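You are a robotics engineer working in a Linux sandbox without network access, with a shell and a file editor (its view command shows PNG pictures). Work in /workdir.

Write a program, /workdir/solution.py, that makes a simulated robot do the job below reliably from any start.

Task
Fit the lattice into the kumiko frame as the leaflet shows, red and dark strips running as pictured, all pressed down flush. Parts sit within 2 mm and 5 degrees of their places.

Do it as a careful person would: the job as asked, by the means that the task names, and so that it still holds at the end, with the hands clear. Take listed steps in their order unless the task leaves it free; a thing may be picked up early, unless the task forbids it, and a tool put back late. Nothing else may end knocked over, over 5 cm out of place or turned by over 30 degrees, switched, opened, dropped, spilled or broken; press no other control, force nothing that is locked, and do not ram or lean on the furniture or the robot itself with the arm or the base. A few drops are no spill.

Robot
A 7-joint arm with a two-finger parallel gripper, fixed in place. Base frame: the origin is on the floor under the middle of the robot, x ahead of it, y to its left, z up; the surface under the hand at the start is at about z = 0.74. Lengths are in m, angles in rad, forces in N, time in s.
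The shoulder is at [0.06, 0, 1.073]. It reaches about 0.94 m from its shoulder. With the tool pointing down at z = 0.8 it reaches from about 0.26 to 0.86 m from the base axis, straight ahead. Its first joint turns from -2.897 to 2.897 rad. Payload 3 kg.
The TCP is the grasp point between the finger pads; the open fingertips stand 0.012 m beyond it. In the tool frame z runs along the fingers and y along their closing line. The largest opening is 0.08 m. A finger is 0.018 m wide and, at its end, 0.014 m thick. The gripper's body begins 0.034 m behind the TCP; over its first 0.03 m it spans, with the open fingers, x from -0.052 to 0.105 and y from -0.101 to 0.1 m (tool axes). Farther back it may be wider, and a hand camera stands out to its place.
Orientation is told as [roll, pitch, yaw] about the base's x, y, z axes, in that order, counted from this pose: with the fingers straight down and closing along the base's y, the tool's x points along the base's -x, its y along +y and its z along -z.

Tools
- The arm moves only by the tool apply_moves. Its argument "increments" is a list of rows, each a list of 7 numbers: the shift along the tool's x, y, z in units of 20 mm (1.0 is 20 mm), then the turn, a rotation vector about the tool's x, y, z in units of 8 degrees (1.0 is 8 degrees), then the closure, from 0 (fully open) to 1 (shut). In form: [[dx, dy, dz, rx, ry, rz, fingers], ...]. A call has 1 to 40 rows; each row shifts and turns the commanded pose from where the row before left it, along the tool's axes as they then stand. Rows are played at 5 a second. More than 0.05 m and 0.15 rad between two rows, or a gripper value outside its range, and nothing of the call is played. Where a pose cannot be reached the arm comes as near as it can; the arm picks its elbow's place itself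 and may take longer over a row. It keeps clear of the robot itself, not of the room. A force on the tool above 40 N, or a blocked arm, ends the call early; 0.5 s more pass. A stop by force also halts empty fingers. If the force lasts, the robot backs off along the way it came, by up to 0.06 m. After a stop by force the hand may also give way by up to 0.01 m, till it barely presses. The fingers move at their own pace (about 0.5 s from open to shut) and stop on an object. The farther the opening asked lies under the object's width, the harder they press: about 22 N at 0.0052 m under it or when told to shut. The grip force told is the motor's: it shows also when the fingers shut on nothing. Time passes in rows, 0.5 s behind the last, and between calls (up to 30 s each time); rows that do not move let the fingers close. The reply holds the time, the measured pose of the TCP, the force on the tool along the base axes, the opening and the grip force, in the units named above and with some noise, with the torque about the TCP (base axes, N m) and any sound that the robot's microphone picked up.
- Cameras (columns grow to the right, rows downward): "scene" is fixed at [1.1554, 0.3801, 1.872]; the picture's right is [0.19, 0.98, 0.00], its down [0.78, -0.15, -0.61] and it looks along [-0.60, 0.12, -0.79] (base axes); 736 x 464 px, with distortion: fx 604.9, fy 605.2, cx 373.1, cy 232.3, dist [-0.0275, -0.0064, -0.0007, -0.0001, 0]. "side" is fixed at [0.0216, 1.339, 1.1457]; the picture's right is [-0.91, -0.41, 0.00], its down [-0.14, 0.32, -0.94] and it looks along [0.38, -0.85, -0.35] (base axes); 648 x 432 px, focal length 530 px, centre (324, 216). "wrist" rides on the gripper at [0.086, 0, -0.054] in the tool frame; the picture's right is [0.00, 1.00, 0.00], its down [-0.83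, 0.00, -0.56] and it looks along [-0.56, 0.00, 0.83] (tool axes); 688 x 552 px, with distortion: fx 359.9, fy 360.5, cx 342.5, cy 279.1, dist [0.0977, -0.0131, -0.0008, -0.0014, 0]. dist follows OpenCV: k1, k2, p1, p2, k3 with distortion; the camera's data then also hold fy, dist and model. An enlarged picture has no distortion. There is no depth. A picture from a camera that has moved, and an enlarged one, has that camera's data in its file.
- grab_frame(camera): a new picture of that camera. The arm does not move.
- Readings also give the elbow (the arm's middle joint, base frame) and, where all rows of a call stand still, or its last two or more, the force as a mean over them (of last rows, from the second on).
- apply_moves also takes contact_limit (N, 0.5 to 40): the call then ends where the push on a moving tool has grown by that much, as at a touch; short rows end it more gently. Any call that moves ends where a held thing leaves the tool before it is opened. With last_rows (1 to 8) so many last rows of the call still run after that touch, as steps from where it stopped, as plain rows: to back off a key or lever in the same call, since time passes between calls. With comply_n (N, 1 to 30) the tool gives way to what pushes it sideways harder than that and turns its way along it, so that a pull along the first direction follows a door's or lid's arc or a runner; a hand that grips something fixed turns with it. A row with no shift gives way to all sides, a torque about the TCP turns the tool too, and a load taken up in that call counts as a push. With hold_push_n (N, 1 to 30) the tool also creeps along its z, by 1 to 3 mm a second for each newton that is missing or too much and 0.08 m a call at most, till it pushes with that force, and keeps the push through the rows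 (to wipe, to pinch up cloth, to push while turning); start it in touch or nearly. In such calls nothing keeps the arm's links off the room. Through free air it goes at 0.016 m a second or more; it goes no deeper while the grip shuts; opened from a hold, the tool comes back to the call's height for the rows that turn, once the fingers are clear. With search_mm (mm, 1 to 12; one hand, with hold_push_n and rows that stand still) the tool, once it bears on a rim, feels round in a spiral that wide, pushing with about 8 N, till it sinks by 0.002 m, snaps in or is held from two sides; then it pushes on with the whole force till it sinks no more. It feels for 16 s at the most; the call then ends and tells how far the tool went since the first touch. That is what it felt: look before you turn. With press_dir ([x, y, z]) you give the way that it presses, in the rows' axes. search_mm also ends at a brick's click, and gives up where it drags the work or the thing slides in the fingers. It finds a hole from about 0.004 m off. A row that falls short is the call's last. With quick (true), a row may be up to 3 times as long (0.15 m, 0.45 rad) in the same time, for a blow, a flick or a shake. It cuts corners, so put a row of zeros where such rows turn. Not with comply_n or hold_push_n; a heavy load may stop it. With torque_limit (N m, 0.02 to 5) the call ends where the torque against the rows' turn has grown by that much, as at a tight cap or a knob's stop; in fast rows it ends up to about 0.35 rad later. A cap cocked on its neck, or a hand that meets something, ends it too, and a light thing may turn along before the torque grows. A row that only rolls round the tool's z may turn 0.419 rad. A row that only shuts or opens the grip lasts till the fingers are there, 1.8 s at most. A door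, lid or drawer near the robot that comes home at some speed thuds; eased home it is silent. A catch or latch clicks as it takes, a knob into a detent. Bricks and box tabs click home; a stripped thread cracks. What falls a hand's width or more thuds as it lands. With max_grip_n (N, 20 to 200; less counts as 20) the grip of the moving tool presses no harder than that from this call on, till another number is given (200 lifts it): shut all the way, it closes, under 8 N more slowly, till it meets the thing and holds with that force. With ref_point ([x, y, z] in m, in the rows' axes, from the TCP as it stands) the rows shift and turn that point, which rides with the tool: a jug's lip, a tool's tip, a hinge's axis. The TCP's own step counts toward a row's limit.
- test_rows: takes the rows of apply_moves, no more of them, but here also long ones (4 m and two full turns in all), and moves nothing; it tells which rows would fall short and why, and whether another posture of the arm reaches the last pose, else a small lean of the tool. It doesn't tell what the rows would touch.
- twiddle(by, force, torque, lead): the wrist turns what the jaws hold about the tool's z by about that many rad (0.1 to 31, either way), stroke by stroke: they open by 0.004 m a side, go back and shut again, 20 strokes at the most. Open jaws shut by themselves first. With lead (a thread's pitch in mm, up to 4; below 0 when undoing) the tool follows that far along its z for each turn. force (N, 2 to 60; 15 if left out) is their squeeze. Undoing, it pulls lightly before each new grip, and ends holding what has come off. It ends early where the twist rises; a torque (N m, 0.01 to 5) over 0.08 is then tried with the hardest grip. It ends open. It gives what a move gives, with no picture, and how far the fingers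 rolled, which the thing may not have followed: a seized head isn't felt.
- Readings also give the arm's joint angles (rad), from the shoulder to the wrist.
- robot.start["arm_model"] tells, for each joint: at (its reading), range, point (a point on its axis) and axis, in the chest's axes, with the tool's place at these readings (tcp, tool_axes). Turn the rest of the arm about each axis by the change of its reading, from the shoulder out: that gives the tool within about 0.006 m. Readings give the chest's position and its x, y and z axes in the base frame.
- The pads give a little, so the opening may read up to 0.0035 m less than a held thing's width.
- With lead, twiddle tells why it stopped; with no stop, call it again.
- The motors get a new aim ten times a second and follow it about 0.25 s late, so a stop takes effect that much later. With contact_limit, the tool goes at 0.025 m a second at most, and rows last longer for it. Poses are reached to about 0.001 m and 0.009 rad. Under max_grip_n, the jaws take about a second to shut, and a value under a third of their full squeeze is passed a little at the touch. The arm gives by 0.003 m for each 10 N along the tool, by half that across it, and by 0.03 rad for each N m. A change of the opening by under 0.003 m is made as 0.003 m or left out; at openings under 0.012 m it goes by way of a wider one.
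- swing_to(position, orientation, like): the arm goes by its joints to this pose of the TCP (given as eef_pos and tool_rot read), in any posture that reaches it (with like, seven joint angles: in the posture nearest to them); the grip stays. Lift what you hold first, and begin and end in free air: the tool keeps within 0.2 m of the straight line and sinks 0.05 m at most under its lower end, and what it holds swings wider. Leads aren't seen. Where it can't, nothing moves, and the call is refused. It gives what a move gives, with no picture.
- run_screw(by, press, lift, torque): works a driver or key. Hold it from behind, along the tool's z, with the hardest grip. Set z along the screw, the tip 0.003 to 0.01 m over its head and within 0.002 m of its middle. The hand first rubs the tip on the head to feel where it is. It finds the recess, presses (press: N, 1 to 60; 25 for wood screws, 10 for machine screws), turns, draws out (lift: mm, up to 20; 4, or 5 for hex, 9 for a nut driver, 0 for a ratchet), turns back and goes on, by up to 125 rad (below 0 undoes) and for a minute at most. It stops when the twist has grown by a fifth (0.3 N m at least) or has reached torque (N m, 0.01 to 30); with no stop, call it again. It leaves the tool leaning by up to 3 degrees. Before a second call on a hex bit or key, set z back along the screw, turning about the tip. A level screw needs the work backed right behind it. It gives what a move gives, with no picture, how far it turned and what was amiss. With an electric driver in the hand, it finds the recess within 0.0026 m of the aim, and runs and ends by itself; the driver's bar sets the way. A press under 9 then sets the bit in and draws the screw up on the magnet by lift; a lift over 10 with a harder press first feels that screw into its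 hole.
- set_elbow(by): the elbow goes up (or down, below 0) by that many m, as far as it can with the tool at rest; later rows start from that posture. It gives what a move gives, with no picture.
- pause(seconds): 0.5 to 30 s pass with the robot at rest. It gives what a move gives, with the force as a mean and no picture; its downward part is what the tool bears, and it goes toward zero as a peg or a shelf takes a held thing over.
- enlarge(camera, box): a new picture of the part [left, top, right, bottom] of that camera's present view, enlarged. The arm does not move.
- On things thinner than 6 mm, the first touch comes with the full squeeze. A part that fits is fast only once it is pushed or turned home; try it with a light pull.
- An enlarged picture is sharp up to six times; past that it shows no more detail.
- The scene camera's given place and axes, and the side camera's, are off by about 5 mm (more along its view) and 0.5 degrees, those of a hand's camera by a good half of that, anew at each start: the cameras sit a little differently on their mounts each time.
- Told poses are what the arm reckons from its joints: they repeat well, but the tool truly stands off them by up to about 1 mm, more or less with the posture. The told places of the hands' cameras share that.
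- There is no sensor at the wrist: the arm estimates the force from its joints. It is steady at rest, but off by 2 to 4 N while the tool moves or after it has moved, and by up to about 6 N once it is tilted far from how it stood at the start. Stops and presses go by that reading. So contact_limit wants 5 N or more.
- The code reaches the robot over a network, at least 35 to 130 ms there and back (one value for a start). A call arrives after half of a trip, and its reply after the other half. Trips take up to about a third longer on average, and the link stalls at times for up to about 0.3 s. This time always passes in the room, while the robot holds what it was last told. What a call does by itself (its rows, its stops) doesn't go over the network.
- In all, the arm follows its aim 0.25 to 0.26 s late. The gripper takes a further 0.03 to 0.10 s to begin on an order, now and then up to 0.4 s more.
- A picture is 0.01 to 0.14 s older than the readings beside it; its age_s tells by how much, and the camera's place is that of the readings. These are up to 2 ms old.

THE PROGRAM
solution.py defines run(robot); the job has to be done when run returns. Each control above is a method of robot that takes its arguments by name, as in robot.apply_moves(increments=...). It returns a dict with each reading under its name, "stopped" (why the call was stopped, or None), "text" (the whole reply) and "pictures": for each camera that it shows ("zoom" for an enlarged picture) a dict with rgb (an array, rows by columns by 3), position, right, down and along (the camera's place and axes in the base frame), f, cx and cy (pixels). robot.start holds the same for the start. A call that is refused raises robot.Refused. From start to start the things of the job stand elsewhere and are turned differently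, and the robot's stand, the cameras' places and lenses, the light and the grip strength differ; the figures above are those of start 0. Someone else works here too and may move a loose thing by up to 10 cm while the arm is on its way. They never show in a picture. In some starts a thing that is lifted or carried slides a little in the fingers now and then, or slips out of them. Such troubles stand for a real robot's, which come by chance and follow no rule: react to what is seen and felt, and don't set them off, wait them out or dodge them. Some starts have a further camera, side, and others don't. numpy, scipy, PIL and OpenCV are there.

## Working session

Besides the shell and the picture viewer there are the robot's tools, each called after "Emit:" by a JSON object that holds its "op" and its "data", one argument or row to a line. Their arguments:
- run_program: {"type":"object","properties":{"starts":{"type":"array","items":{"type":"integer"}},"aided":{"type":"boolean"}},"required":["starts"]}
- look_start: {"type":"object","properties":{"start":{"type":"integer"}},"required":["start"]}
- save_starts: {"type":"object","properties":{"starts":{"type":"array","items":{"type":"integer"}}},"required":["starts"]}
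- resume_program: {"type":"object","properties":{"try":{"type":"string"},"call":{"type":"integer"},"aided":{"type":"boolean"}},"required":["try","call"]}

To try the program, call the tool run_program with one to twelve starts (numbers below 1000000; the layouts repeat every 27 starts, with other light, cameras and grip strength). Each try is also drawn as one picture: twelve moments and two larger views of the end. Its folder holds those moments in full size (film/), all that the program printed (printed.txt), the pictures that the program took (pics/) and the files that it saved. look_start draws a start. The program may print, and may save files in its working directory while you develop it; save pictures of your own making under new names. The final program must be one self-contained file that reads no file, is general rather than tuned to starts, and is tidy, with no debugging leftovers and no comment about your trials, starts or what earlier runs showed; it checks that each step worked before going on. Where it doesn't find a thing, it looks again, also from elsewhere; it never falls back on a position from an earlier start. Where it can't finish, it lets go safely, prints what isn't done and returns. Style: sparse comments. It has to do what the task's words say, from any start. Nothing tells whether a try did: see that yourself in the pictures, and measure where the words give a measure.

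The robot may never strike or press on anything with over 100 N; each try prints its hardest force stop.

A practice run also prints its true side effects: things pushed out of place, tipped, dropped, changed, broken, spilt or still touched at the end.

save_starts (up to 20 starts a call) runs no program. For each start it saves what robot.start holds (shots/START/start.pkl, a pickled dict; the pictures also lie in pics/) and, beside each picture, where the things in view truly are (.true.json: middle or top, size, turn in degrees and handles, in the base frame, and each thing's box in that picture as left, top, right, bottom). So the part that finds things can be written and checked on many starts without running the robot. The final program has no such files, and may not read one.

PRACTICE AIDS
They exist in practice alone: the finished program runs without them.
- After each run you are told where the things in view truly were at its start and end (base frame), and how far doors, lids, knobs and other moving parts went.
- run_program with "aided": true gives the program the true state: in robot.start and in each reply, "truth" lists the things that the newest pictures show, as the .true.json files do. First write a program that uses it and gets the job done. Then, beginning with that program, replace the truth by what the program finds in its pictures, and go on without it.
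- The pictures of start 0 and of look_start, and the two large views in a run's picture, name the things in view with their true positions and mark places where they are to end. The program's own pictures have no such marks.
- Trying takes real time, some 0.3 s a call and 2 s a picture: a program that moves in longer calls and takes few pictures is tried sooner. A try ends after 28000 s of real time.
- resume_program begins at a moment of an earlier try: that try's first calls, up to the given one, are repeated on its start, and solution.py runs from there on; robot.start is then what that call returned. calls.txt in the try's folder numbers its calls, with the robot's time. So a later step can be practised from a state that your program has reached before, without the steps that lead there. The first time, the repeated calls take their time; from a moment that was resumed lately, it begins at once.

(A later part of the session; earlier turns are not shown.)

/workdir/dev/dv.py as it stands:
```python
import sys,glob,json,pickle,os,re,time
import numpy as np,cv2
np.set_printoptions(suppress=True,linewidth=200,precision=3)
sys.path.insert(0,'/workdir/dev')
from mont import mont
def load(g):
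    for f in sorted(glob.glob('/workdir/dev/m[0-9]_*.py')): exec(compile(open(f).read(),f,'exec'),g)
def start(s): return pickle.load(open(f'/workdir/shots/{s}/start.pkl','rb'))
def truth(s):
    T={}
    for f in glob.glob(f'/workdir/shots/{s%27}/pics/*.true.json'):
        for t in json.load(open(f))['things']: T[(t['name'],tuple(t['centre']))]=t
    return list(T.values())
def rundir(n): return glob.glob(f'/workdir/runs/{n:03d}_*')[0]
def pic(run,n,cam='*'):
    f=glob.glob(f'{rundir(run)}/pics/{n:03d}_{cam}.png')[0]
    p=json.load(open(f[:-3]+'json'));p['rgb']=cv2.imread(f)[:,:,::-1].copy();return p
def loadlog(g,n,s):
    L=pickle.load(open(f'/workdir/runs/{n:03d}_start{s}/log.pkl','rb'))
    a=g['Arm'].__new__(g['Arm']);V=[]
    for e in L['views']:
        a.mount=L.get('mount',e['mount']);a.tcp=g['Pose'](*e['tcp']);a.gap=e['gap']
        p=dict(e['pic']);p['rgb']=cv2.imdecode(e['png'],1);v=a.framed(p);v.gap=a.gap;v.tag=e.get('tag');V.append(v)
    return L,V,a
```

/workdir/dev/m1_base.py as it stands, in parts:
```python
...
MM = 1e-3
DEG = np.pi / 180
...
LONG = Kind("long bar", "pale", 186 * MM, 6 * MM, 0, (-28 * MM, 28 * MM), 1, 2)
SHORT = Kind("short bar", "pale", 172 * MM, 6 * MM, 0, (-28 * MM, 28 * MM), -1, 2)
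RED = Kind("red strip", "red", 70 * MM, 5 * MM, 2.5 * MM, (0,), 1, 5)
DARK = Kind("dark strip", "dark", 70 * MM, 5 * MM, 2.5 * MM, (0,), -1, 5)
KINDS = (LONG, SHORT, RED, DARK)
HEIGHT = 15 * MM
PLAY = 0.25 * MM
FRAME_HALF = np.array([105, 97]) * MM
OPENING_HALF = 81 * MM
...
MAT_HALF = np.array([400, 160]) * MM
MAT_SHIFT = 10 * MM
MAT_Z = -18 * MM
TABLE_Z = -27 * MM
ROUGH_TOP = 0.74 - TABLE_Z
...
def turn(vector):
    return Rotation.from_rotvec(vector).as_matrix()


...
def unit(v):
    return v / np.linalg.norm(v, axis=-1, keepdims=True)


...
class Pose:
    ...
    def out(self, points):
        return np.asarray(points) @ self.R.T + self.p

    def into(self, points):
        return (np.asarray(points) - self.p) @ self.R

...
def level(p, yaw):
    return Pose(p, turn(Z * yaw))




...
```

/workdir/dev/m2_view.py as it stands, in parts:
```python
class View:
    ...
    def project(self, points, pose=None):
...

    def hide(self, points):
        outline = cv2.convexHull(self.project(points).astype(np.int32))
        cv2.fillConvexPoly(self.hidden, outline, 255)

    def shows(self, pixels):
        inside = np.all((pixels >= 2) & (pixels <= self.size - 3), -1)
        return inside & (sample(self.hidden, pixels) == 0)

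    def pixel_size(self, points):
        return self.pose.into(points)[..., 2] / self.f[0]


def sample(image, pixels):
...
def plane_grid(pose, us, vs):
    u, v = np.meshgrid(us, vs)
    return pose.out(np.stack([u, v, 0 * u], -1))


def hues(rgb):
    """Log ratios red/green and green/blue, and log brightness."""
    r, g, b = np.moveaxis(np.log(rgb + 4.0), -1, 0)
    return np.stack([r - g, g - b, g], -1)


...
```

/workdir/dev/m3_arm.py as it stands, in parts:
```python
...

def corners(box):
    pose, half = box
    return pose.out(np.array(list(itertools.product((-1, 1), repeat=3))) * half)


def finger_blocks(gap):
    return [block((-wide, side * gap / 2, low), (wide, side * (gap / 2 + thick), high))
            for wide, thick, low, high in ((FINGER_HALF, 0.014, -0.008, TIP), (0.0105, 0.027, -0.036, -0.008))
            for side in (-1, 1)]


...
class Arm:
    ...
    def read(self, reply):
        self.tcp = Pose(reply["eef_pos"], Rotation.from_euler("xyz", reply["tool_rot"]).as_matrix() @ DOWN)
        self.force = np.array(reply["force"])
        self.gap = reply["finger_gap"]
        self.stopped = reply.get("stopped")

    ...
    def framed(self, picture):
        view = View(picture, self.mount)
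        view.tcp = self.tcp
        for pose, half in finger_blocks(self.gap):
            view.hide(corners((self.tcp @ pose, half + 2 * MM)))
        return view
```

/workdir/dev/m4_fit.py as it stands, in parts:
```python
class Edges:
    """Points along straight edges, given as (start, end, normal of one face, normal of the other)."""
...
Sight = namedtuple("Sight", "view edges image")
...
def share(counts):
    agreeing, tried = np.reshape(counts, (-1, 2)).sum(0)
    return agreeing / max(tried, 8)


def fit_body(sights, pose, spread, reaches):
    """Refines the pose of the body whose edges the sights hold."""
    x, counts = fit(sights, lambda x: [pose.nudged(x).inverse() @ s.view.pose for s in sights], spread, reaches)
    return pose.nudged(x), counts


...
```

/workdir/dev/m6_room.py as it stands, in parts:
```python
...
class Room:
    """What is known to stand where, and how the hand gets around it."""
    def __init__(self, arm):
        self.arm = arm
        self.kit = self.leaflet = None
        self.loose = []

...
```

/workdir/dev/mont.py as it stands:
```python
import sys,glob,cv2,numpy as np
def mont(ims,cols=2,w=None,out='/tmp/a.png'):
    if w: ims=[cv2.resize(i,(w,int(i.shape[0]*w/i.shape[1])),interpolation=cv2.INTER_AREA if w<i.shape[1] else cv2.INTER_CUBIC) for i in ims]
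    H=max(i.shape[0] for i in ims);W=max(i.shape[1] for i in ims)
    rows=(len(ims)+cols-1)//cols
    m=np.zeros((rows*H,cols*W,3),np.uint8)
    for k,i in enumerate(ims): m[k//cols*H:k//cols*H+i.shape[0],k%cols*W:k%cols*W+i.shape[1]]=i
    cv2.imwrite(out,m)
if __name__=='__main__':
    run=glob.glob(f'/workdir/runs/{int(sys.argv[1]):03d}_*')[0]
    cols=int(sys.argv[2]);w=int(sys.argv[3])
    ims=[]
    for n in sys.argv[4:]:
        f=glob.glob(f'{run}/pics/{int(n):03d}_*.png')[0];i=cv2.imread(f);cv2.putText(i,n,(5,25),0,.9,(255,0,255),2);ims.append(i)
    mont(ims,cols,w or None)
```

View /tmp/a.png

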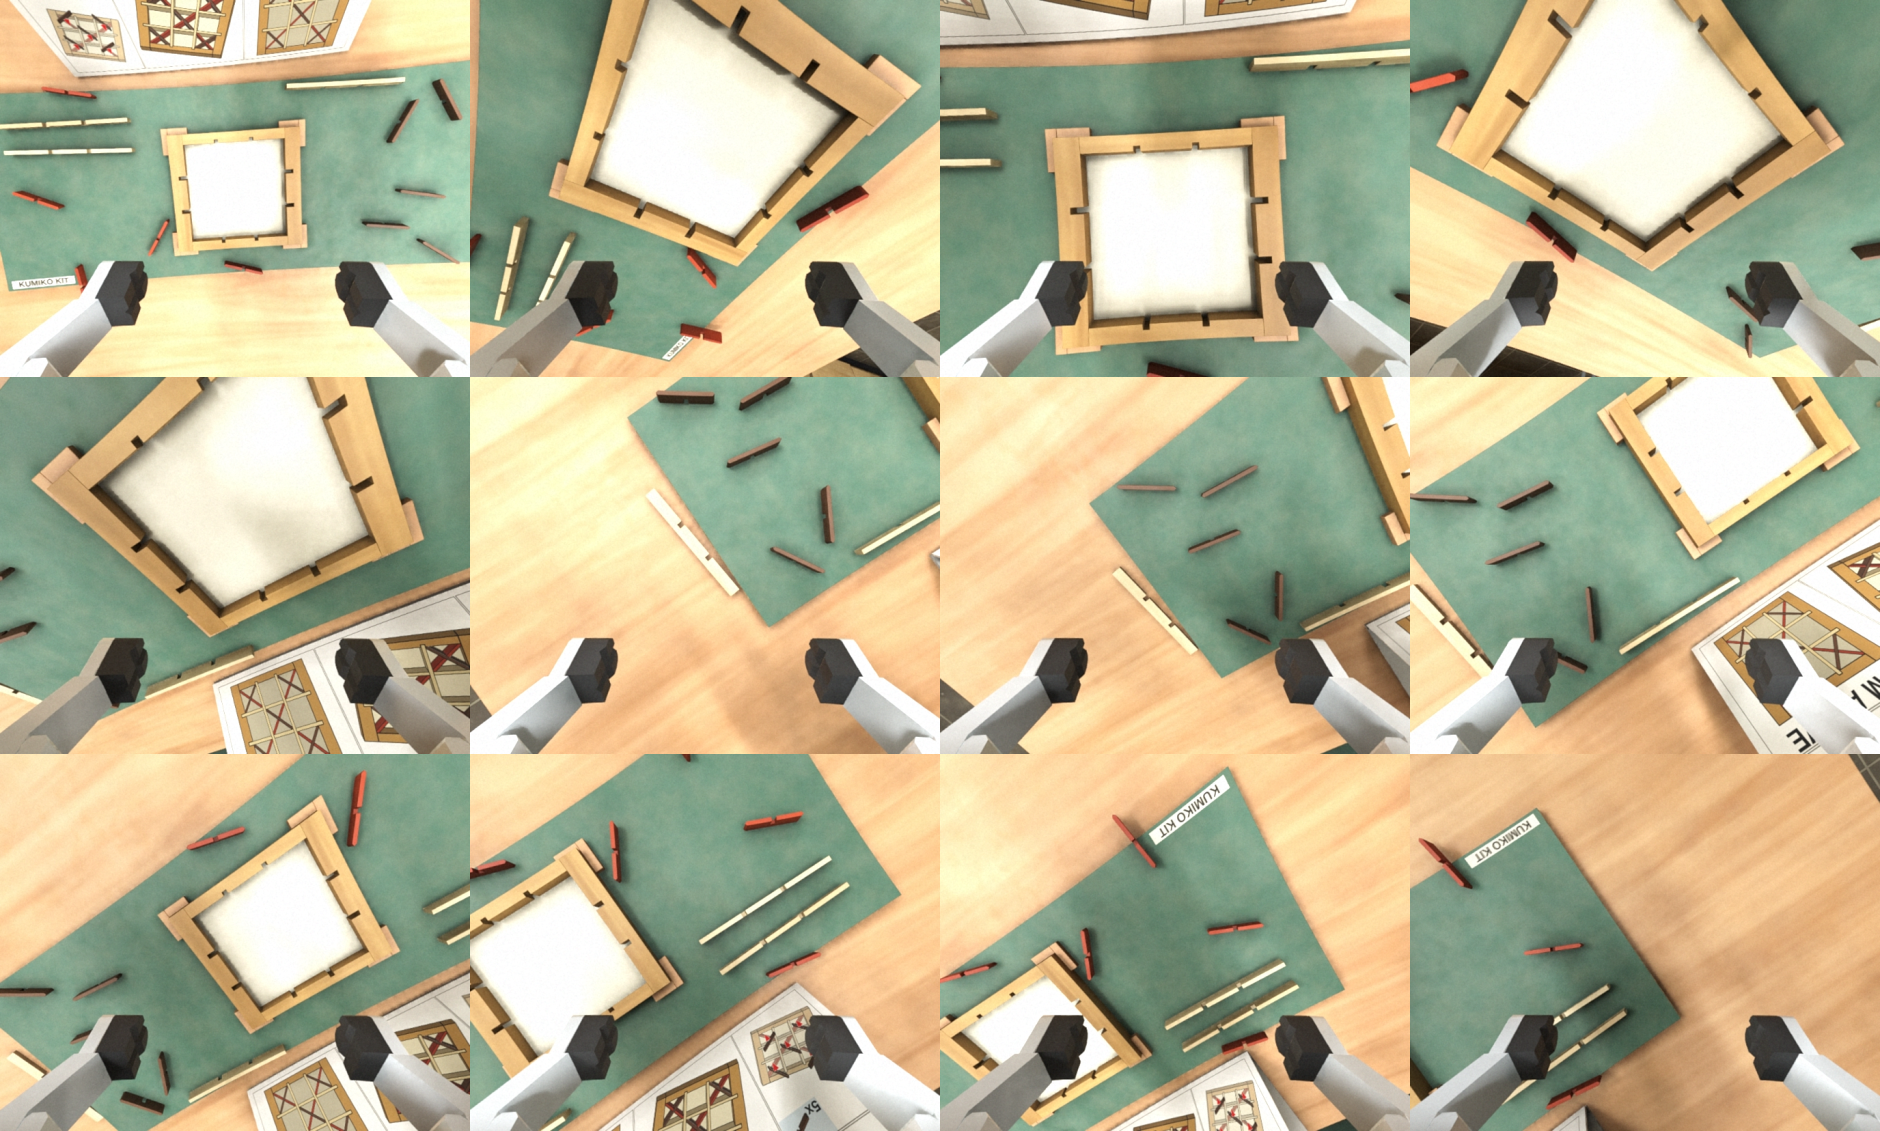

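Emit:
{"op": "run_program", "data": {
  "starts": [29,30,53,36,43,49,51,48],
  "aided": true
}}

```text
start 29: the program ran to its end; ended at 43 s after 27 calls; force stops 0; side effects: none; picture: runs/010_start29/film.png
truly, at the start (base frame, m): long lattice bar middle [0.639, 0.158, 0.756], turned 136.0 degrees; short lattice bar middle [0.186, 0.524, 0.75], turned 156.0 degrees; long lattice bar middle [0.597, 0.14, 0.756], turned 136.0 degrees; short lattice bar middle [0.239, 0.638, 0.756], turned -8.0 degrees; red padauk strip middle [0.561, 0.255, 0.756], turned -146.0 degrees; dark walnut strip middle [0.462, 0.649, 0.756], turned 14.0 degrees; red padauk strip middle [0.723, 0.158, 0.756], turned -110.0 degrees; dark walnut strip middle [0.607, 0.549, 0.756], turned -42.0 degrees; red padauk strip middle [0.691, 0.368, 0.756], turned 68.0 degrees; dark walnut strip middle [0.655, 0.477, 0.756], turned -46.0 degrees; red padauk strip middle [0.856, 0.322, 0.756], turned 9.0 degrees; dark walnut strip middle [0.345, 0.703, 0.756], turned 151.0 degrees; red padauk strip middle [0.75, 0.329, 0.756], turned -107.0 degrees; dark walnut strip middle [0.453, 0.721, 0.756], turned -94.0 degrees; kumiko leaflet middle [0.327, 0.23, 0.873], turned 134.0 degrees
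truly, at the end (base frame, m): long lattice bar middle [0.639, 0.158, 0.756], turned 136.0 degrees; short lattice bar middle [0.186, 0.524, 0.75], turned 156.0 degrees; long lattice bar middle [0.597, 0.14, 0.756], turned 136.0 degrees; short lattice bar middle [0.239, 0.638, 0.756], turned -8.0 degrees; red padauk strip middle [0.561, 0.255, 0.756], turned -146.0 degrees; dark walnut strip middle [0.462, 0.649, 0.756], turned 14.0 degrees; red padauk strip middle [0.723, 0.158, 0.756], turned -110.0 degrees; dark walnut strip middle [0.607, 0.549, 0.756], turned -42.0 degrees; red padauk strip middle [0.691, 0.368, 0.756], turned 68.0 degrees; dark walnut strip middle [0.655, 0.477, 0.756], turned -46.0 degrees; red padauk strip middle [0.856, 0.322, 0.756], turned 9.0 degrees; dark walnut strip middle [0.345, 0.703, 0.756], turned 151.0 degrees; red padauk strip middle [0.75, 0.329, 0.756], turned -107.0 degrees; dark walnut strip middle [0.453, 0.721, 0.756], turned -94.0 degrees
kit [0.544 0.424 0.766] [  0.088   0.007 135.158] mount [-0.305  1.012  5.579  0.167  7.019 -3.201]
leaflet [ 0.018  0.195 -0.027] -0.6164084721478286 12 1.9667329788208008

start 30: the program ran to its end; ended at 41 s after 27 calls; force stops 0; side effects: none; picture: runs/010_start30/film.png
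truly, at the start (base frame, m): long lattice bar middle [0.612, 0.084, 0.755], turned -136.0 degrees; short lattice bar middle [0.201, 0.51, 0.749], turned -28.0 degrees; long lattice bar middle [0.656, 0.216, 0.756], turned 143.0 degrees; short lattice bar middle [0.265, 0.57, 0.756], turned 116.0 degrees; red padauk strip middle [0.581, 0.176, 0.756], turned -30.0 degrees; dark walnut strip middle [0.424, 0.494, 0.756], turned 29.0 degrees; red padauk strip middle [0.723, 0.243, 0.756], turned -132.0 degrees; dark walnut strip middle [0.294, 0.67, 0.756], turned -82.0 degrees; red padauk strip middle [0.759, 0.104, 0.756], turned -86.0 degrees; dark walnut strip middle [0.341, 0.452, 0.756], turned -50.0 degrees; red padauk strip middle [0.851, 0.18, 0.756], turned 108.0 degrees; dark walnut strip middle [0.477, 0.66, 0.756], turned -82.0 degrees; red padauk strip middle [0.714, 0.373, 0.756], turned -143.0 degrees; dark walnut strip middle [0.373, 0.627, 0.756], turned -64.0 degrees; kumiko leaflet middle [0.347, 0.211, 0.873], turned 137.0 degrees; oak kumiko frame middle [0.545, 0.424, 0.758], turned 135.0 degrees
truly, at the end (base frame, m): long lattice bar middle [0.612, 0.084, 0.755], turned -136.0 degrees; short lattice bar middle [0.201, 0.51, 0.749], turned -28.0 degrees; long lattice bar middle [0.656, 0.216, 0.756], turned 143.0 degrees; short lattice bar middle [0.265, 0.57, 0.756], turned 116.0 degrees; red padauk strip middle [0.581, 0.176, 0.756], turned -30.0 degrees; dark walnut strip middle [0.424, 0.494, 0.756], turned 29.0 degrees; red padauk strip middle [0.723, 0.243, 0.756], turned -132.0 degrees; dark walnut strip middle [0.294, 0.67, 0.756], turned -82.0 degrees; red padauk strip middle [0.759, 0.104, 0.756], turned -86.0 degrees; dark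 walnut strip middle [0.341, 0.452, 0.756], turned -50.0 degrees; red padauk strip middle [0.851, 0.18, 0.756], turned 108.0 degrees; dark walnut strip middle [0.477, 0.66, 0.756], turned -82.0 degrees; red padauk strip middle [0.714, 0.373, 0.756], turned -143.0 degrees; dark walnut strip middle [0.373, 0.627, 0.756], turned -64.0 degrees
kit [0.544 0.425 0.767] [  0.042  -0.162 134.796] mount [-1.677  3.501  3.511 -0.413  1.183  3.68 ]
leaflet [-0.01   0.195 -0.026] 1.4639128592987873 12 3.491682291030884

start 53: the program ran to its end; ended at 43 s after 27 calls; force stops 0; side effects: none; picture: runs/010_start53/film.png
truly, at the start (base frame, m): long lattice bar middle [0.571, 0.136, 0.749], turned -61.0 degrees; short lattice bar middle [0.161, 0.604, 0.756], turned -107.0 degrees; long lattice bar middle [0.598, 0.258, 0.756], turned 133.0 degrees; short lattice bar middle [0.181, 0.765, 0.756], turned -123.0 degrees; red padauk strip middle [0.402, 0.385, 0.756], turned -60.0 degrees; dark walnut strip middle [0.413, 0.732, 0.756], turned -23.0 degrees; red padauk strip middle [0.499, 0.281, 0.756], turned 101.0 degrees; dark walnut strip middle [0.36, 0.802, 0.756], turned -10.0 degrees; red padauk strip middle [0.601, 0.402, 0.756], turned -39.0 degrees; dark walnut strip middle [0.316, 0.542, 0.756], turned 72.0 degrees; red padauk strip middle [0.752, 0.276, 0.756], turned 96.0 degrees; dark walnut strip middle [0.299, 0.781, 0.756], turned -7.0 degrees; red padauk strip middle [0.69, 0.411, 0.756], turned 70.0 degrees; dark walnut strip middle [0.221, 0.698, 0.756], turned -36.0 degrees; kumiko leaflet middle [0.261, 0.295, 0.873], turned 135.0 degrees
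truly, at the end (base frame, m): long lattice bar middle [0.571, 0.136, 0.749], turned -61.0 degrees; short lattice bar middle [0.161, 0.604, 0.756], turned -107.0 degrees; long lattice bar middle [0.598, 0.258, 0.756], turned 133.0 degrees; short lattice bar middle [0.181, 0.765, 0.756], turned -123.0 degrees; red padauk strip middle [0.402, 0.385, 0.756], turned -60.0 degrees; dark walnut strip middle [0.413, 0.732, 0.756], turned -23.0 degrees; red padauk strip middle [0.499, 0.281, 0.756], turned 101.0 degrees; dark walnut strip middle [0.36, 0.802, 0.756], turned -10.0 degrees; red padauk strip middle [0.601, 0.402, 0.756], turned -39.0 degrees; dark walnut strip middle [0.316, 0.542, 0.756], turned 72.0 degrees; red padauk strip middle [0.752, 0.276, 0.756], turned 96.0 degrees; dark walnut strip middle [0.299, 0.781, 0.756], turned -7.0 degrees; red padauk strip middle [0.69, 0.411, 0.756], turned 70.0 degrees; dark walnut strip middle [0.221, 0.698, 0.756], turned -36.0 degrees
kit [0.474 0.495 0.766] [  0.018  -0.029 134.976] mount [-0.248 -1.348 -6.42  -0.138  2.176 -0.142]
leaflet [ 0.009  0.195 -0.026] -0.03348375314217284 12 2.0310075283050537

start 36: the program ran to its end; ended at 44 s after 27 calls; force stops 0; side effects: none; picture: runs/010_start36/film.png
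truly, at the start (base frame, m): long lattice bar middle [0.541, 0.152, 0.755], turned -121.0 degrees; short lattice bar middle [0.207, 0.589, 0.756], turned 134.0 degrees; long lattice bar middle [0.598, 0.258, 0.756], turned 133.0 degrees; short lattice bar middle [0.172, 0.699, 0.756], turned 138.0 degrees; red padauk strip middle [0.505, 0.277, 0.756], turned 101.0 degrees; dark walnut strip middle [0.349, 0.588, 0.756], turned 75.0 degrees; red padauk strip middle [0.417, 0.332, 0.756], turned -57.0 degrees; dark walnut strip middle [0.39, 0.675, 0.756], turned 100.0 degrees; red padauk strip middle [0.691, 0.341, 0.756], turned 0.0 degrees; dark walnut strip middle [0.219, 0.783, 0.756], turned -14.0 degrees; red padauk strip middle [0.769, 0.235, 0.756], turned -119.0 degrees; dark walnut strip middle [0.365, 0.802, 0.756], turned 138.0 degrees; red padauk strip middle [0.639, 0.409, 0.756], turned -40.0 degrees; dark walnut strip middle [0.098, 0.612, 0.742], turned -48.0 degrees; kumiko leaflet middle [0.255, 0.303, 0.873], turned 135.0 degrees
truly, at the end (base frame, m): long lattice bar middle [0.541, 0.152, 0.755], turned -121.0 degrees; short lattice bar middle [0.207, 0.589, 0.756], turned 134.0 degrees; long lattice bar middle [0.598, 0.258, 0.756], turned 133.0 degrees; short lattice bar middle [0.172, 0.699, 0.756], turned 138.0 degrees; red padauk strip middle [0.505, 0.277, 0.756], turned 101.0 degrees; dark walnut strip middle [0.349, 0.588, 0.756], turned 75.0 degrees; red padauk strip middle [0.417, 0.332, 0.756], turned -57.0 degrees; dark walnut strip middle [0.39, 0.675, 0.756], turned 100.0 degrees; red padauk strip middle [0.691, 0.341, 0.756], turned 0.0 degrees; dark walnut strip middle [0.219, 0.783, 0.756], turned -14.0 degrees;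 red padauk strip middle [0.769, 0.235, 0.756], turned -119.0 degrees; dark walnut strip middle [0.365, 0.802, 0.756], turned 138.0 degrees; red padauk strip middle [0.639, 0.409, 0.756], turned -40.0 degrees; dark walnut strip middle [0.098, 0.612, 0.742], turned -48.0 degrees
kit [0.474 0.494 0.767] [  0.049   0.018 134.998] mount [-0.456  1.308  0.552 -0.333  4.853  0.895]
leaflet [ 0.018  0.194 -0.027] 0.0021104788583051256 12 1.7928693294525146

start 43: the program ran to its end; ended at 41 s after 27 calls; force stops 0; side effects: none; picture: runs/010_start43/film.png
truly, at the start (base frame, m): long lattice bar middle [0.837, 0.19, 0.756], turned -89.0 degrees; short lattice bar middle [0.832, -0.409, 0.756], turned -84.0 degrees; long lattice bar middle [0.795, 0.19, 0.756], turned -92.0 degrees; short lattice bar middle [0.788, -0.279, 0.756], turned 81.0 degrees; red padauk strip middle [0.898, 0.175, 0.749], turned 33.0 degrees; dark walnut strip middle [0.874, -0.296, 0.756], turned 105.0 degrees; red padauk strip middle [0.707, 0.09, 0.756], turned 80.0 degrees; dark walnut strip middle [0.685, -0.363, 0.756], turned 4.0 degrees; red padauk strip middle [0.633, 0.159, 0.756], turned 139.0 degrees; dark walnut strip middle [0.546, -0.35, 0.748], turned -137.0 degrees; red padauk strip middle [0.69, 0.334, 0.756], turned 10.0 degrees; dark walnut strip middle [0.67, -0.398, 0.756], turned 18.0 degrees; red padauk strip middle [0.568, 0.056, 0.756], turned -39.0 degrees; dark walnut strip middle [0.606, -0.268, 0.756], turned -64.0 degrees
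truly, at the end (base frame, m): long lattice bar middle [0.837, 0.19, 0.756], turned -89.0 degrees; short lattice bar middle [0.832, -0.409, 0.756], turned -84.0 degrees; long lattice bar middle [0.795, 0.19, 0.756], turned -92.0 degrees; short lattice bar middle [0.788, -0.279, 0.756], turned 81.0 degrees; red padauk strip middle [0.898, 0.175, 0.749], turned 33.0 degrees; dark walnut strip middle [0.874, -0.296, 0.756], turned 105.0 degrees; red padauk strip middle [0.707, 0.09, 0.756], turned 80.0 degrees; dark walnut strip middle [0.685, -0.363, 0.756], turned 4.0 degrees; red padauk strip middle [0.633, 0.159, 0.756], turned 139.0 degrees; dark walnut strip middle [0.546, -0.35, 0.748], turned -137.0 degrees; red padauk strip middle [0.69, 0.334, 0.756], turned 10.0 degrees; dark walnut strip middle [0.67, -0.398, 0.756], turned 18.0 degrees; red padauk strip middle [0.568, 0.056, 0.756], turned -39.0 degrees; dark walnut strip middle [0.606, -0.268, 0.756], turned -64.0 degrees
kit [ 0.715 -0.065  0.767] [  0.122   0.103 -89.979] mount [-2.026  0.054  1.045  4.673  1.707 -3.716]
leaflet [ 0.001  0.19  -0.027] -0.021202042239922305 12 4.122247219085693

start 49: the program ran to its end; ended at 38 s after 27 calls; force stops 0; side effects: none; picture: runs/010_start49/film.png
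truly, at the start (base frame, m): long lattice bar middle [0.852, 0.187, 0.755], turned -22.0 degrees; short lattice bar middle [0.711, -0.31, 0.756], turned 179.0 degrees; long lattice bar middle [0.745, 0.14, 0.756], turned -91.0 degrees; short lattice bar middle [0.643, -0.238, 0.756], turned 178.0 degrees; red padauk strip middle [0.67, 0.011, 0.756], turned 2.0 degrees; dark walnut strip middle [0.497, -0.389, 0.748], turned -56.0 degrees; red padauk strip middle [0.652, 0.053, 0.756], turned -12.0 degrees; dark walnut strip middle [0.724, -0.37, 0.756], turned 120.0 degrees; red padauk strip middle [0.56, 0.037, 0.756], turned 140.0 degrees; dark walnut strip middle [0.653, -0.503, 0.756], turned 72.0 degrees; red padauk strip middle [0.701, 0.282, 0.756], turned -58.0 degrees; dark walnut strip middle [0.661, -0.415, 0.756], turned -33.0 degrees; red padauk strip middle [0.621, 0.186, 0.756], turned -76.0 degrees; dark walnut strip middle [0.582, -0.387, 0.756], turned 78.0 degrees; oak kumiko frame middle [0.665, -0.115, 0.758], turned -90.0 degrees; kumiko kit board middle [0.675, -0.115, 0.748], turned -90.0 degrees
truly, at the end (base frame, m): long lattice bar middle [0.852, 0.187, 0.755], turned -22.0 degrees; short lattice bar middle [0.711, -0.31, 0.756], turned 179.0 degrees; long lattice bar middle [0.745, 0.14, 0.756], turned -91.0 degrees; short lattice bar middle [0.643, -0.238, 0.756], turned 178.0 degrees; red padauk strip middle [0.67, 0.011, 0.756], turned 2.0 degrees; dark walnut strip middle [0.497, -0.389, 0.748], turned -56.0 degrees; red padauk strip middle [0.652, 0.053, 0.756], turned -12.0 degrees; dark walnut strip middle [0.724, -0.37, 0.756], turned 120.0 degrees; red padauk strip middle [0.56, 0.037, 0.756], turned 140.0 degrees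; dark walnut strip middle [0.653, -0.503, 0.756], turned 72.0 degrees; red padauk strip middle [0.701, 0.282, 0.756], turned -58.0 degrees; dark walnut strip middle [0.661, -0.415, 0.756], turned -33.0 degrees; red padauk strip middle [0.621, 0.186, 0.756], turned -76.0 degrees; dark walnut strip middle [0.582, -0.387, 0.756], turned 78.0 degrees
kit [ 0.665 -0.116  0.766] [ -0.152   0.055 -90.133] mount [0.94  0.038 4.847 0.629 2.276 5.955]
leaflet [ 0.018  0.19  -0.026] 0.8203632602051582 12 5.2918922901153564

start 51: the program ran to its end; ended at 38 s after 27 calls; force stops 0; side effects: none; picture: runs/010_start51/film.png
truly, at the start (base frame, m): long lattice bar middle [0.787, 0.14, 0.756], turned -89.0 degrees; short lattice bar middle [0.834, -0.437, 0.756], turned 94.0 degrees; long lattice bar middle [0.859, 0.205, 0.753], turned -108.0 degrees; short lattice bar middle [0.535, -0.113, 0.756], turned -99.0 degrees; red padauk strip middle [0.757, 0.052, 0.756], turned 94.0 degrees; dark walnut strip middle [0.733, -0.297, 0.756], turned -51.0 degrees; red padauk strip middle [0.676, 0.144, 0.756], turned 153.0 degrees; dark walnut strip middle [0.65, -0.383, 0.756], turned 158.0 degrees; red padauk strip middle [0.628, 0.198, 0.756], turned -159.0 degrees; dark walnut strip middle [0.824, -0.295, 0.756], turned -85.0 degrees; red padauk strip middle [0.538, 0.101, 0.756], turned 18.0 degrees; dark walnut strip middle [0.501, -0.377, 0.749], turned 142.0 degrees; red padauk strip middle [0.671, 0.273, 0.756], turned -75.0 degrees; dark walnut strip middle [0.567, -0.475, 0.756], turned 172.0 degrees; oak kumiko frame middle [0.665, -0.115, 0.758], turned -90.0 degrees; kumiko kit board middle [0.675, -0.115, 0.748], turned -90.0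 degrees
truly, at the end (base frame, m): long lattice bar middle [0.787, 0.14, 0.756], turned -89.0 degrees; short lattice bar middle [0.834, -0.437, 0.756], turned 94.0 degrees; long lattice bar middle [0.859, 0.205, 0.753], turned -108.0 degrees; short lattice bar middle [0.535, -0.113, 0.756], turned -99.0 degrees; red padauk strip middle [0.757, 0.052, 0.756], turned 94.0 degrees; dark walnut strip middle [0.733, -0.297, 0.756], turned -51.0 degrees; red padauk strip middle [0.676, 0.144, 0.756], turned 153.0 degrees; dark walnut strip middle [0.65, -0.383, 0.756], turned 158.0 degrees; red padauk strip middle [0.628, 0.198, 0.756], turned -159.0 degrees; dark walnut strip middle [0.824, -0.295, 0.756], turned -85.0 degrees; red padauk strip middle [0.538, 0.101, 0.756], turned 18.0 degrees; dark walnut strip middle [0.501, -0.377, 0.749], turned 142.0 degrees; red padauk strip middle [0.671, 0.273, 0.756], turned -75.0 degrees; dark walnut strip middle [0.567, -0.475, 0.756], turned 172.0 degrees
kit [ 0.665 -0.115  0.768] [ -0.071  -0.104 -90.071] mount [-0.175 -1.785  1.267  2.369  2.599 -5.014]
leaflet [ 0.004  0.198 -0.028] -1.2463615838138251 12 5.2432801723480225

start 48: the program ran to its end; ended at 39 s after 27 calls; force stops 0; side effects: none; picture: runs/010_start48/film.png
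truly, at the start (base frame, m): long lattice bar middle [0.787, 0.19, 0.756], turned -89.0 degrees; short lattice bar middle [0.787, -0.32, 0.756], turned -91.0 degrees; long lattice bar middle [0.829, 0.247, 0.756], turned 94.0 degrees; short lattice bar middle [0.749, -0.295, 0.756], turned -81.0 degrees; red padauk strip middle [0.807, -0.026, 0.756], turned 44.0 degrees; dark walnut strip middle [0.55, -0.284, 0.756], turned -81.0 degrees; red padauk strip middle [0.673, 0.111, 0.756], turned -106.0 degrees; dark walnut strip middle [0.614, -0.223, 0.756], turned -13.0 degrees; red padauk strip middle [0.511, -0.11, 0.756], turned -12.0 degrees; dark walnut strip middle [0.828, -0.298, 0.756], turned 98.0 degrees; red padauk strip middle [0.619, 0.295, 0.756], turned 10.0 degrees; dark walnut strip middle [0.662, -0.324, 0.756], turned -91.0 degrees; red padauk strip middle [0.522, 0.048, 0.756], turned 95.0 degrees; dark walnut strip middle [0.571, -0.383, 0.756], turned -42.0 degrees
truly, at the end (base frame, m): long lattice bar middle [0.787, 0.19, 0.756], turned -89.0 degrees; short lattice bar middle [0.787, -0.32, 0.756], turned -91.0 degrees; long lattice bar middle [0.829, 0.247, 0.756], turned 94.0 degrees; short lattice bar middle [0.749, -0.295, 0.756], turned -81.0 degrees; red padauk strip middle [0.807, -0.026, 0.756], turned 44.0 degrees; dark walnut strip middle [0.55, -0.284, 0.756], turned -81.0 degrees; red padauk strip middle [0.673, 0.111, 0.756], turned -106.0 degrees; dark walnut strip middle [0.614, -0.223, 0.756], turned -13.0 degrees; red padauk strip middle [0.511, -0.11, 0.756], turned -12.0 degrees; dark walnut strip middle [0.828, -0.298, 0.756], turned 98.0 degrees; red padauk strip middle [0.619, 0.295, 0.756], turned 10.0 degrees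; dark walnut strip middle [0.662, -0.324, 0.756], turned -91.0 degrees; red padauk strip middle [0.522, 0.048, 0.756], turned 95.0 degrees; dark walnut strip middle [0.571, -0.383, 0.756], turned -42.0 degrees
kit [ 0.666 -0.065  0.767] [  0.084  -0.084 -89.779] mount [-2.269  0.142 -2.953 -0.993  3.053 -2.92 ]
leaflet [-0.007  0.202 -0.027] -0.10676596077966868 12 2.0241425037384033
```

```bash
cd /workdir/dev; cat > m5_parts.py <<'E'
def part_edges(kind, spacing, notches):
    """The edges of a part; without notches, their places are left out at the top and the bottom."""
    a, b, c, p = kind.length / 2, kind.thick / 2, HEIGHT / 2, kind.point
    half = [(a - p, -b), (a, 0), (a - p, b)] if p else [(a, -b), (a, b)]
    ring = np.array([(sign * x, sign * y, 0) for sign in (1, -1) for x, y in half])
    normals = unit(np.cross(np.roll(ring, -1, 0) - ring, Z))
    cuts = [n + s * (b + PLAY) for n in kind.notches for s in (-1, 1)]
    segments = []
    for start, end, normal, before in zip(ring, np.roll(ring, -1, 0), normals, np.roll(normals, 1, 0)):
        segments.append((start - 0.85 * c * Z, start + 0.85 * c * Z, normal, before))
        for side in (-1, 1):
            stops = [start, end]
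            if abs(normal[1]) > 0.9 and (side == kind.notch_side or not notches):
                stops = [np.array([x, start[1], 0]) for x in (p - a, *cuts, a - p)]
            segments += [(s + side * c * Z, e + side * c * Z, normal, side * Z) for s, e in zip(stops[::2], stops[1::2])]
    if notches:
        top = kind.notch_side * Z
        for x, wall in zip(cuts, itertools.cycle((X, -X))):
            segments.append((x * X - 0.8 * b * Y + c * top, x * X + 0.8 * b * Y + c * top, top, wall))
            segments += [(x * X + s * b * Y + 0.1 * c * top, x * X + s * b * Y + 0.9 * c * top, s * Y, s * Y) for s in (-1, 1)]
    return Edges(segments, spacing)


OUTLINES = {kind: part_edges(kind, 3.5 * MM, False) for kind in KINDS}
DETAILS = {kind: part_edges(kind, 2 * MM, True) for kind in KINDS}


class Part:
    def __init__(self, kind, pose, quality=1.0):
        self.kind, self.pose, self.quality = kind, pose, quality

    @property
    def half(self):
        return np.array([self.kind.length, self.kind.thick, HEIGHT]) / 2

    @property
    def box(self):
        return self.pose, self.half

    @property
    def tilt(self):
        return np.arccos(np.clip(self.pose.R[2, 2], -1, 1))

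    def spine(self, count=9):
        return self.pose.out(np.linspace(-1, 1, count)[:, None] * self.half[0] * X)


def floor_level(points):
    """Height of the bare furniture under points, both in kit axes."""
    u, v = abs(points[..., 0]), points[..., 1]
    on_mat = (u < MAT_HALF[0]) & (abs(v - MAT_SHIFT) < MAT_HALF[1])
    on_frame = (u < FRAME_HALF[0]) & (abs(v) < FRAME_HALF[1])
    inside = np.maximum(u, abs(v)) < OPENING_HALF
    return np.select([inside, on_frame, on_mat], [-HEIGHT, 0, MAT_Z], TABLE_Z)


def foreground(view, shrouded):
    """How much each pixel stands out from its surroundings, 0 to 1, and where that can be told.

    In the shrouded places only the strips' own colours count.
    """
    metres = view.pose.p[2] - ROUGH_TOP - MAT_Z
    shrink = min(1, 1.5 * MM * view.f[0] / metres) ** 0 / max(1, 1.2 * MM * view.f[0] / metres)
    small = cv2.resize(view.rgb, None, fx=shrink, fy=shrink, interpolation=cv2.INTER_AREA)
    width = int(0.028 * view.f[0] / metres * shrink) * 2 + 1
    ground = cv2.resize(cv2.medianBlur(small, width), tuple(view.size), interpolation=cv2.INTER_LINEAR)
    own, around = hues(view.smooth), hues(ground.astype(np.float32))
    rg, gb, light = np.moveaxis(own - around, -1, 0)
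    on_mat = np.clip((rg - 0.12) / 0.2, 0, 1)
    elsewhere = np.sqrt((rg / 0.13) ** 2 + (gb / 0.22) ** 2 + np.where(light > 0, light / 0.16, light / 0.8) ** 2)
    standing_out = np.where(around[..., 0] < -0.12, on_mat, np.clip(elsewhere - 0.6, 0, 1))
    stained = np.clip((own[..., 0] - np.maximum(0.9 * own[..., 1], 0.12)) / 0.1, 0, 1)
    standing_out = np.where(shrouded, stained, standing_out)
    return standing_out.astype(np.float32), (~shrouded | (stained > 0.5)).astype(np.float32)


def solid_spots(views, kit, centre, half):
    """Places, in kit axes, that stand out in every view that shows them."""
    cell = 2 * MM
    flat = plane_grid(Pose(centre * (1, 1, 0)), *(np.arange(-h, h, cell) for h in half))
    floor = floor_level(flat)
    best = np.zeros(floor.shape)
    for rise in (3 * MM, 7 * MM, 12 * MM, 18 * MM):
        points = kit.out(flat + (floor + rise)[..., None] * Z)
        total, seen = 0, 0
        for view in views:
            pixels = view.project(points)
            weight = view.shows(pixels) * sample(view.telling, pixels) * (view.pixel_size(points) < 1.6 * MM)
            total, seen = total + weight * sample(view.foreground, pixels), seen + weight
        best = np.maximum(best, (seen > 1.5) * total / np.maximum(seen, 1))
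    return flat[best > 0.7][:, :2]


def straight_runs(spots):
    """Splits a cloud of spots into straight stretches: (middle, yaw, length)."""
    while len(spots) > 30:
        best = []
        for yaw in np.arange(0, 180, 2) * DEG:
            along, across = (spots @ turn(Z * yaw)[:2, :2]).T
            lanes = np.round(across / (4 * MM)).astype(int)
            counts = np.bincount(lanes - lanes.min())
            for lane in np.argsort(counts)[-3:] + lanes.min():
                members = np.flatnonzero(lanes == lane)
                members = members[np.argsort(along[members])]
                run = max(np.split(members, np.flatnonzero(np.diff(along[members]) > 0.012) + 1), key=len)
                if len(run) > len(best):
                    best = run
        if len(best) < 25:
            return
        for _ in range(3):
            middle = spots[best].mean(0)
            way = np.linalg.svd(spots[best] - middle, full_matrices=False)[2][0]
            along, across = (spots - middle) @ way, (spots - middle) @ (-way[1], way[0])
            low, high = along[best].min(), along[best].max()
            best = np.flatnonzero((abs(across) < 9 * MM) & (along > low - 3 * MM) & (along < high + 3 * MM))
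        yield middle + way * (low + high) / 2, np.arctan2(way[1], way[0]), high - low
        spots = np.delete(spots, best, 0)


def fit_part(views, kind, pose, reaches):
    near = [view for view in views if view.pixel_size(pose.p) < 1.6 * MM
            and view.shows(view.project(Part(kind, pose).spine())).any()]
    if len(near) < 2:
        return Part(kind, pose, 0.0)
    sights = [Sight(view, OUTLINES[kind], view.foreground) for view in near]
    pose, counts = fit_body(sights, pose, [0.008, 0.005, 0.005, 0.3, 0.1, 0.1], np.array(reaches) * MM)
    return Part(kind, pose, share(counts))


def face_colours(part, views, along, height):
    """Colours on the side of the part that each view faces, with how squarely it is seen."""
    for view in views:
        eye = unit(part.pose.into(view.pose.p))
        points = part.pose.out([(x, np.sign(eye[1]) * part.half[1], height) for x in along])
        pixels = view.project(points)
        if view.shows(pixels).all():
            yield sample(view.smooth, pixels), abs(eye[1]) / view.pixel_size(points[0]) * MM


def identify(part, views):
    """Tells red from dark, and turns the part's axes so that its notches are on their side."""
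    kind, pose = part.kind, part.pose
    if kind.point:
        seen = [(hues(colours)[:, 0].mean(), weight) for colours, weight in face_colours(part, views, (-0.02, 0.02), 0)]
        redness = np.average(*zip(*seen)[:1], weights=[w + 1e-6 for _, w in seen]) if seen else 0
        kind = RED if redness > 0.68 else DARK
    evidence = 0
    for side, notch in itertools.product((-1, 1), kind.notches):
        for colours, weight in face_colours(part, views, notch + np.array([-7, 0, 7]) * MM, side * 4.5 * MM):
            evidence += side * weight * np.linalg.norm(np.log(colours + 8).T @ (0.5, -1, 0.5))
    if evidence * kind.notch_side < 0:
        pose = pose @ Pose(R=turn(X * np.pi))
    return Part(kind, pose, part.quality)


def find_parts(views, kit, centre, half):
    """The parts that lie within half of centre (kit axes); the views have their foreground."""
    parts = []
    for middle, yaw, length in straight_runs(solid_spots(views, kit, centre, half)):
        if length < 0.04:
            continue
        options = []
        for kind in (RED,) if length < 0.11 else (LONG, SHORT):
            line = Part(kind, level((*middle, 0), yaw))
            floor = floor_level(line.spine(7)[1:-1])
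            for roll, rise in ((0, HEIGHT / 2), (90 * DEG, kind.thick / 2)):
                for base in {floor.max(), floor.mean()}:
                    guess = kit @ line.pose @ Pose(Z * (base + rise), turn(X * roll))
                    options.append(fit_part(views, kind, guess, (7, 5, 3.5, 2.5, 1.5, 1.2)))
        best = max(options, key=lambda part: part.quality)
        if best.quality > 0.3:
            parts.append(identify(best, views))
    return parts
E
python3 - <<'E'
s=open('m5_parts.py').read()
s=s.replace("min(1, 1.5 * MM * view.f[0] / metres) ** 0 / max(1, 1.2 * MM * view.f[0] / metres)","1 / max(1, 1.2 * MM * view.f[0] / metres)")
s=s.replace("""        seen = [(hues(colours)[:, 0].mean(), weight) for colours, weight in face_colours(part, views, (-0.02, 0.02), 0)]
        redness = np.average(*zip(*seen)[:1], weights=[w + 1e-6 for _, w in seen]) if seen else 0
        kind = RED if redness > 0.68 else DARK
""","""        seen = [view for view in views if view.shows(view.project(part.spine())).all()] or views
        colour = np.mean([sample(view.smooth, view.project(part.spine()[[1, 2, 6, 7]])) for view in seen], (0, 1))
        kind = RED if hues(colour)[0] > 0.65 else DARK
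""")
open('m5_parts.py','w').write(s)
s=open('m6_room.py').read()
s+='''
    def prepare(self, view):
        """Marks what the leaflet hides and what stands out in a view."""
        fixtures = self.fixtures()
        for box in fixtures[2:4]:
            view.hide(box_surface(box, 4 * MM))
        shrouded = np.zeros_like(view.hidden)
        for box in fixtures[5:] + [part.box for part in self.fitted]:
            view.hide(box_surface(box, 1.5 * MM), shrouded)
        view.foreground, view.telling = foreground(view, shrouded > 0)
        return view
'''
s=s.replace("self.loose = []","self.loose, self.fitted = [], []")
open('m6_room.py','w').write(s)
s=open('m2_view.py').read()
s=s.replace('''    def hide(self, points):
        outline = cv2.convexHull(self.project(points).astype(np.int32))
        cv2.fillConvexPoly(self.hidden, outline, 255)
''','''    def hide(self, points, mask=None):
        """Marks the outline of a convex body in the mask, or else as hidden."""
        points = points[self.pose.into(points)[:, 2] > 0.01]
        if len(points):
            outline = cv2.convexHull(np.round(self.project(points)).astype(np.int32))
            cv2.fillConvexPoly(self.hidden if mask is None else mask, outline, 255)
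''')
open('m2_view.py','w').write(s)
s=open('m3_arm.py').read()
s=s.replace('''def corners(box):
    pose, half = box
    return pose.out(np.array(list(itertools.product((-1, 1), repeat=3))) * half)
''','''def box_surface(box, margin=0.0):
    pose, half = box
    return pose.out(np.array(list(itertools.product(np.linspace(-1, 1, 5), repeat=3))) * (half + margin))
''').replace('''        for pose, half in finger_blocks(self.gap):
            view.hide(corners((self.tcp @ pose, half + 2 * MM)))
''','''        for pose, half in finger_blocks(self.gap):
            view.hide(box_surface((self.tcp @ pose, half), 1.5 * MM))
''')
open('m3_arm.py','w').write(s)
E
cat > t_parts.py <<'E'
from dv import *
load(globals())
NAME={'long lattice bar':LONG,'short lattice bar':SHORT,'red padauk strip':RED,'dark walnut strip':DARK}
def draw(v,parts,im=None):
    im=v.rgb[:,:,::-1].copy() if im is None else im
    for p in parts:
        for u in v.project(p.pose.out(DETAILS[p.kind].at)): cv2.circle(im,tuple(np.round(u).astype(int)),0,(255,0,0),-1)
    return im
def compare(parts,s,verbose=True):
    T=[t for t in truth(s) if t['name'] in NAME];used=set();out=[]
    for t in T:
        d=[np.linalg.norm(p.pose.p-t['centre']) for p in parts];i=int(np.argmin(d));p=parts[i]
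        if d[i]>.02: print('  MISSED',t['name'],t['centre'],t['tilt']);continue
        used.add(i);dy=(p.pose.yaw/DEG-t['yaw']+90)%180-90;out.append(p.quality)
        if verbose or d[i]>.0025 or abs(dy)>2 or abs(p.tilt/DEG-t['tilt'])>5 or p.kind!=NAME[t['name']] or p.quality<.6:
            print('  ',t['name'],'OK' if p.kind==NAME[t['name']] else 'WRONG '+p.kind.name,(p.pose.p-t['centre'])*1e3,'dyaw %.1f tilt %.0f/%d q %.2f'%(dy,p.tilt/DEG,t['tilt'],p.quality))
    for i,p in enumerate(parts):
        if i not in used: print('  EXTRA',p.kind.name,p.pose.p,round(p.quality,2))
    print('   q',np.round(sorted(out),2))
if __name__=='__main__':
  for arg in sys.argv[1:]:
    n,s=map(int,arg.split(':'))
    L,V,a=loadlog(globals(),n,s);room=Room(a);room.kit=Pose(*L['kit']);room.leaflet=Pose(*L['leaflet'])
    t=time.time()
    for v in V: room.prepare(v)
    t1=time.time();parts=find_parts(V,room.kit,np.zeros(3),(.56,.32));print(s,len(parts),'%.1f %.1f'%(t1-t,time.time()-t1))
    compare(parts,s,len(sys.argv)==2)
    ims=[]
    for v in V[5:8]+V[9:12]:
        f=np.dstack([v.foreground*255]*3).astype(np.uint8);f[v.hidden>0]=(90,0,0);f[(v.telling<.5)&(v.hidden==0)]=(0,70,0)
        ims+=[draw(v,parts),f]
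    mont(ims,4,470)
E
rm -f /tmp/a.png; python3 t_parts.py 9:18
```

```text
18 18 0.5 5.0
   long lattice bar OK [-1.842 -0.301  1.048] dyaw -0.2 tilt 0/0 q 0.89
   short lattice bar OK [0.248 1.05  0.359] dyaw 0.2 tilt 104/90 q 0.79
  MISSED long lattice bar [0.668, 0.187, 0.756] 0
   short lattice bar WRONG long bar [-11.371   1.062  -6.696] dyaw 2.7 tilt 77/0 q 0.57
   red padauk strip OK [-1.042 -0.305  0.026] dyaw -0.1 tilt 1/0 q 0.85
   dark walnut strip OK [-0.894  1.9    0.605] dyaw -0.1 tilt 6/0 q 0.74
   red padauk strip OK [-0.237  0.69  -1.095] dyaw 0.3 tilt 6/0 q 0.75
   dark walnut strip OK [-0.761  0.535  1.878] dyaw -0.1 tilt 0/0 q 0.76
   red padauk strip OK [-1.365 -0.088  1.892] dyaw 0.9 tilt 5/0 q 0.70
   dark walnut strip OK [-0.243  0.445  0.72 ] dyaw -0.9 tilt 3/0 q 0.53
  MISSED red padauk strip [0.841, 0.334, 0.756] 0
   dark walnut strip OK [-0.029  0.414  0.066] dyaw -0.7 tilt 4/0 q 0.61
   red padauk strip OK [0.356 0.211 0.138] dyaw 0.2 tilt 4/0 q 0.82
   dark walnut strip OK [-0.859  0.455  2.221] dyaw 0.1 tilt 3/0 q 0.52
  EXTRA long bar [0.872 0.297 0.749] 0.33
  EXTRA short bar [0.299 0.453 0.757] 0.64
  EXTRA dark strip [0.33  0.406 0.759] 0.42
  EXTRA dark strip [0.897 0.279 0.745] 0.39
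  EXTRA dark strip [0.511 0.218 0.758] 0.55
  EXTRA dark strip [0.622 0.235 0.756] 0.61
   q [0.52 0.53 0.57 0.61 0.7  0.74 0.75 0.76 0.79 0.82 0.85 0.89]
```

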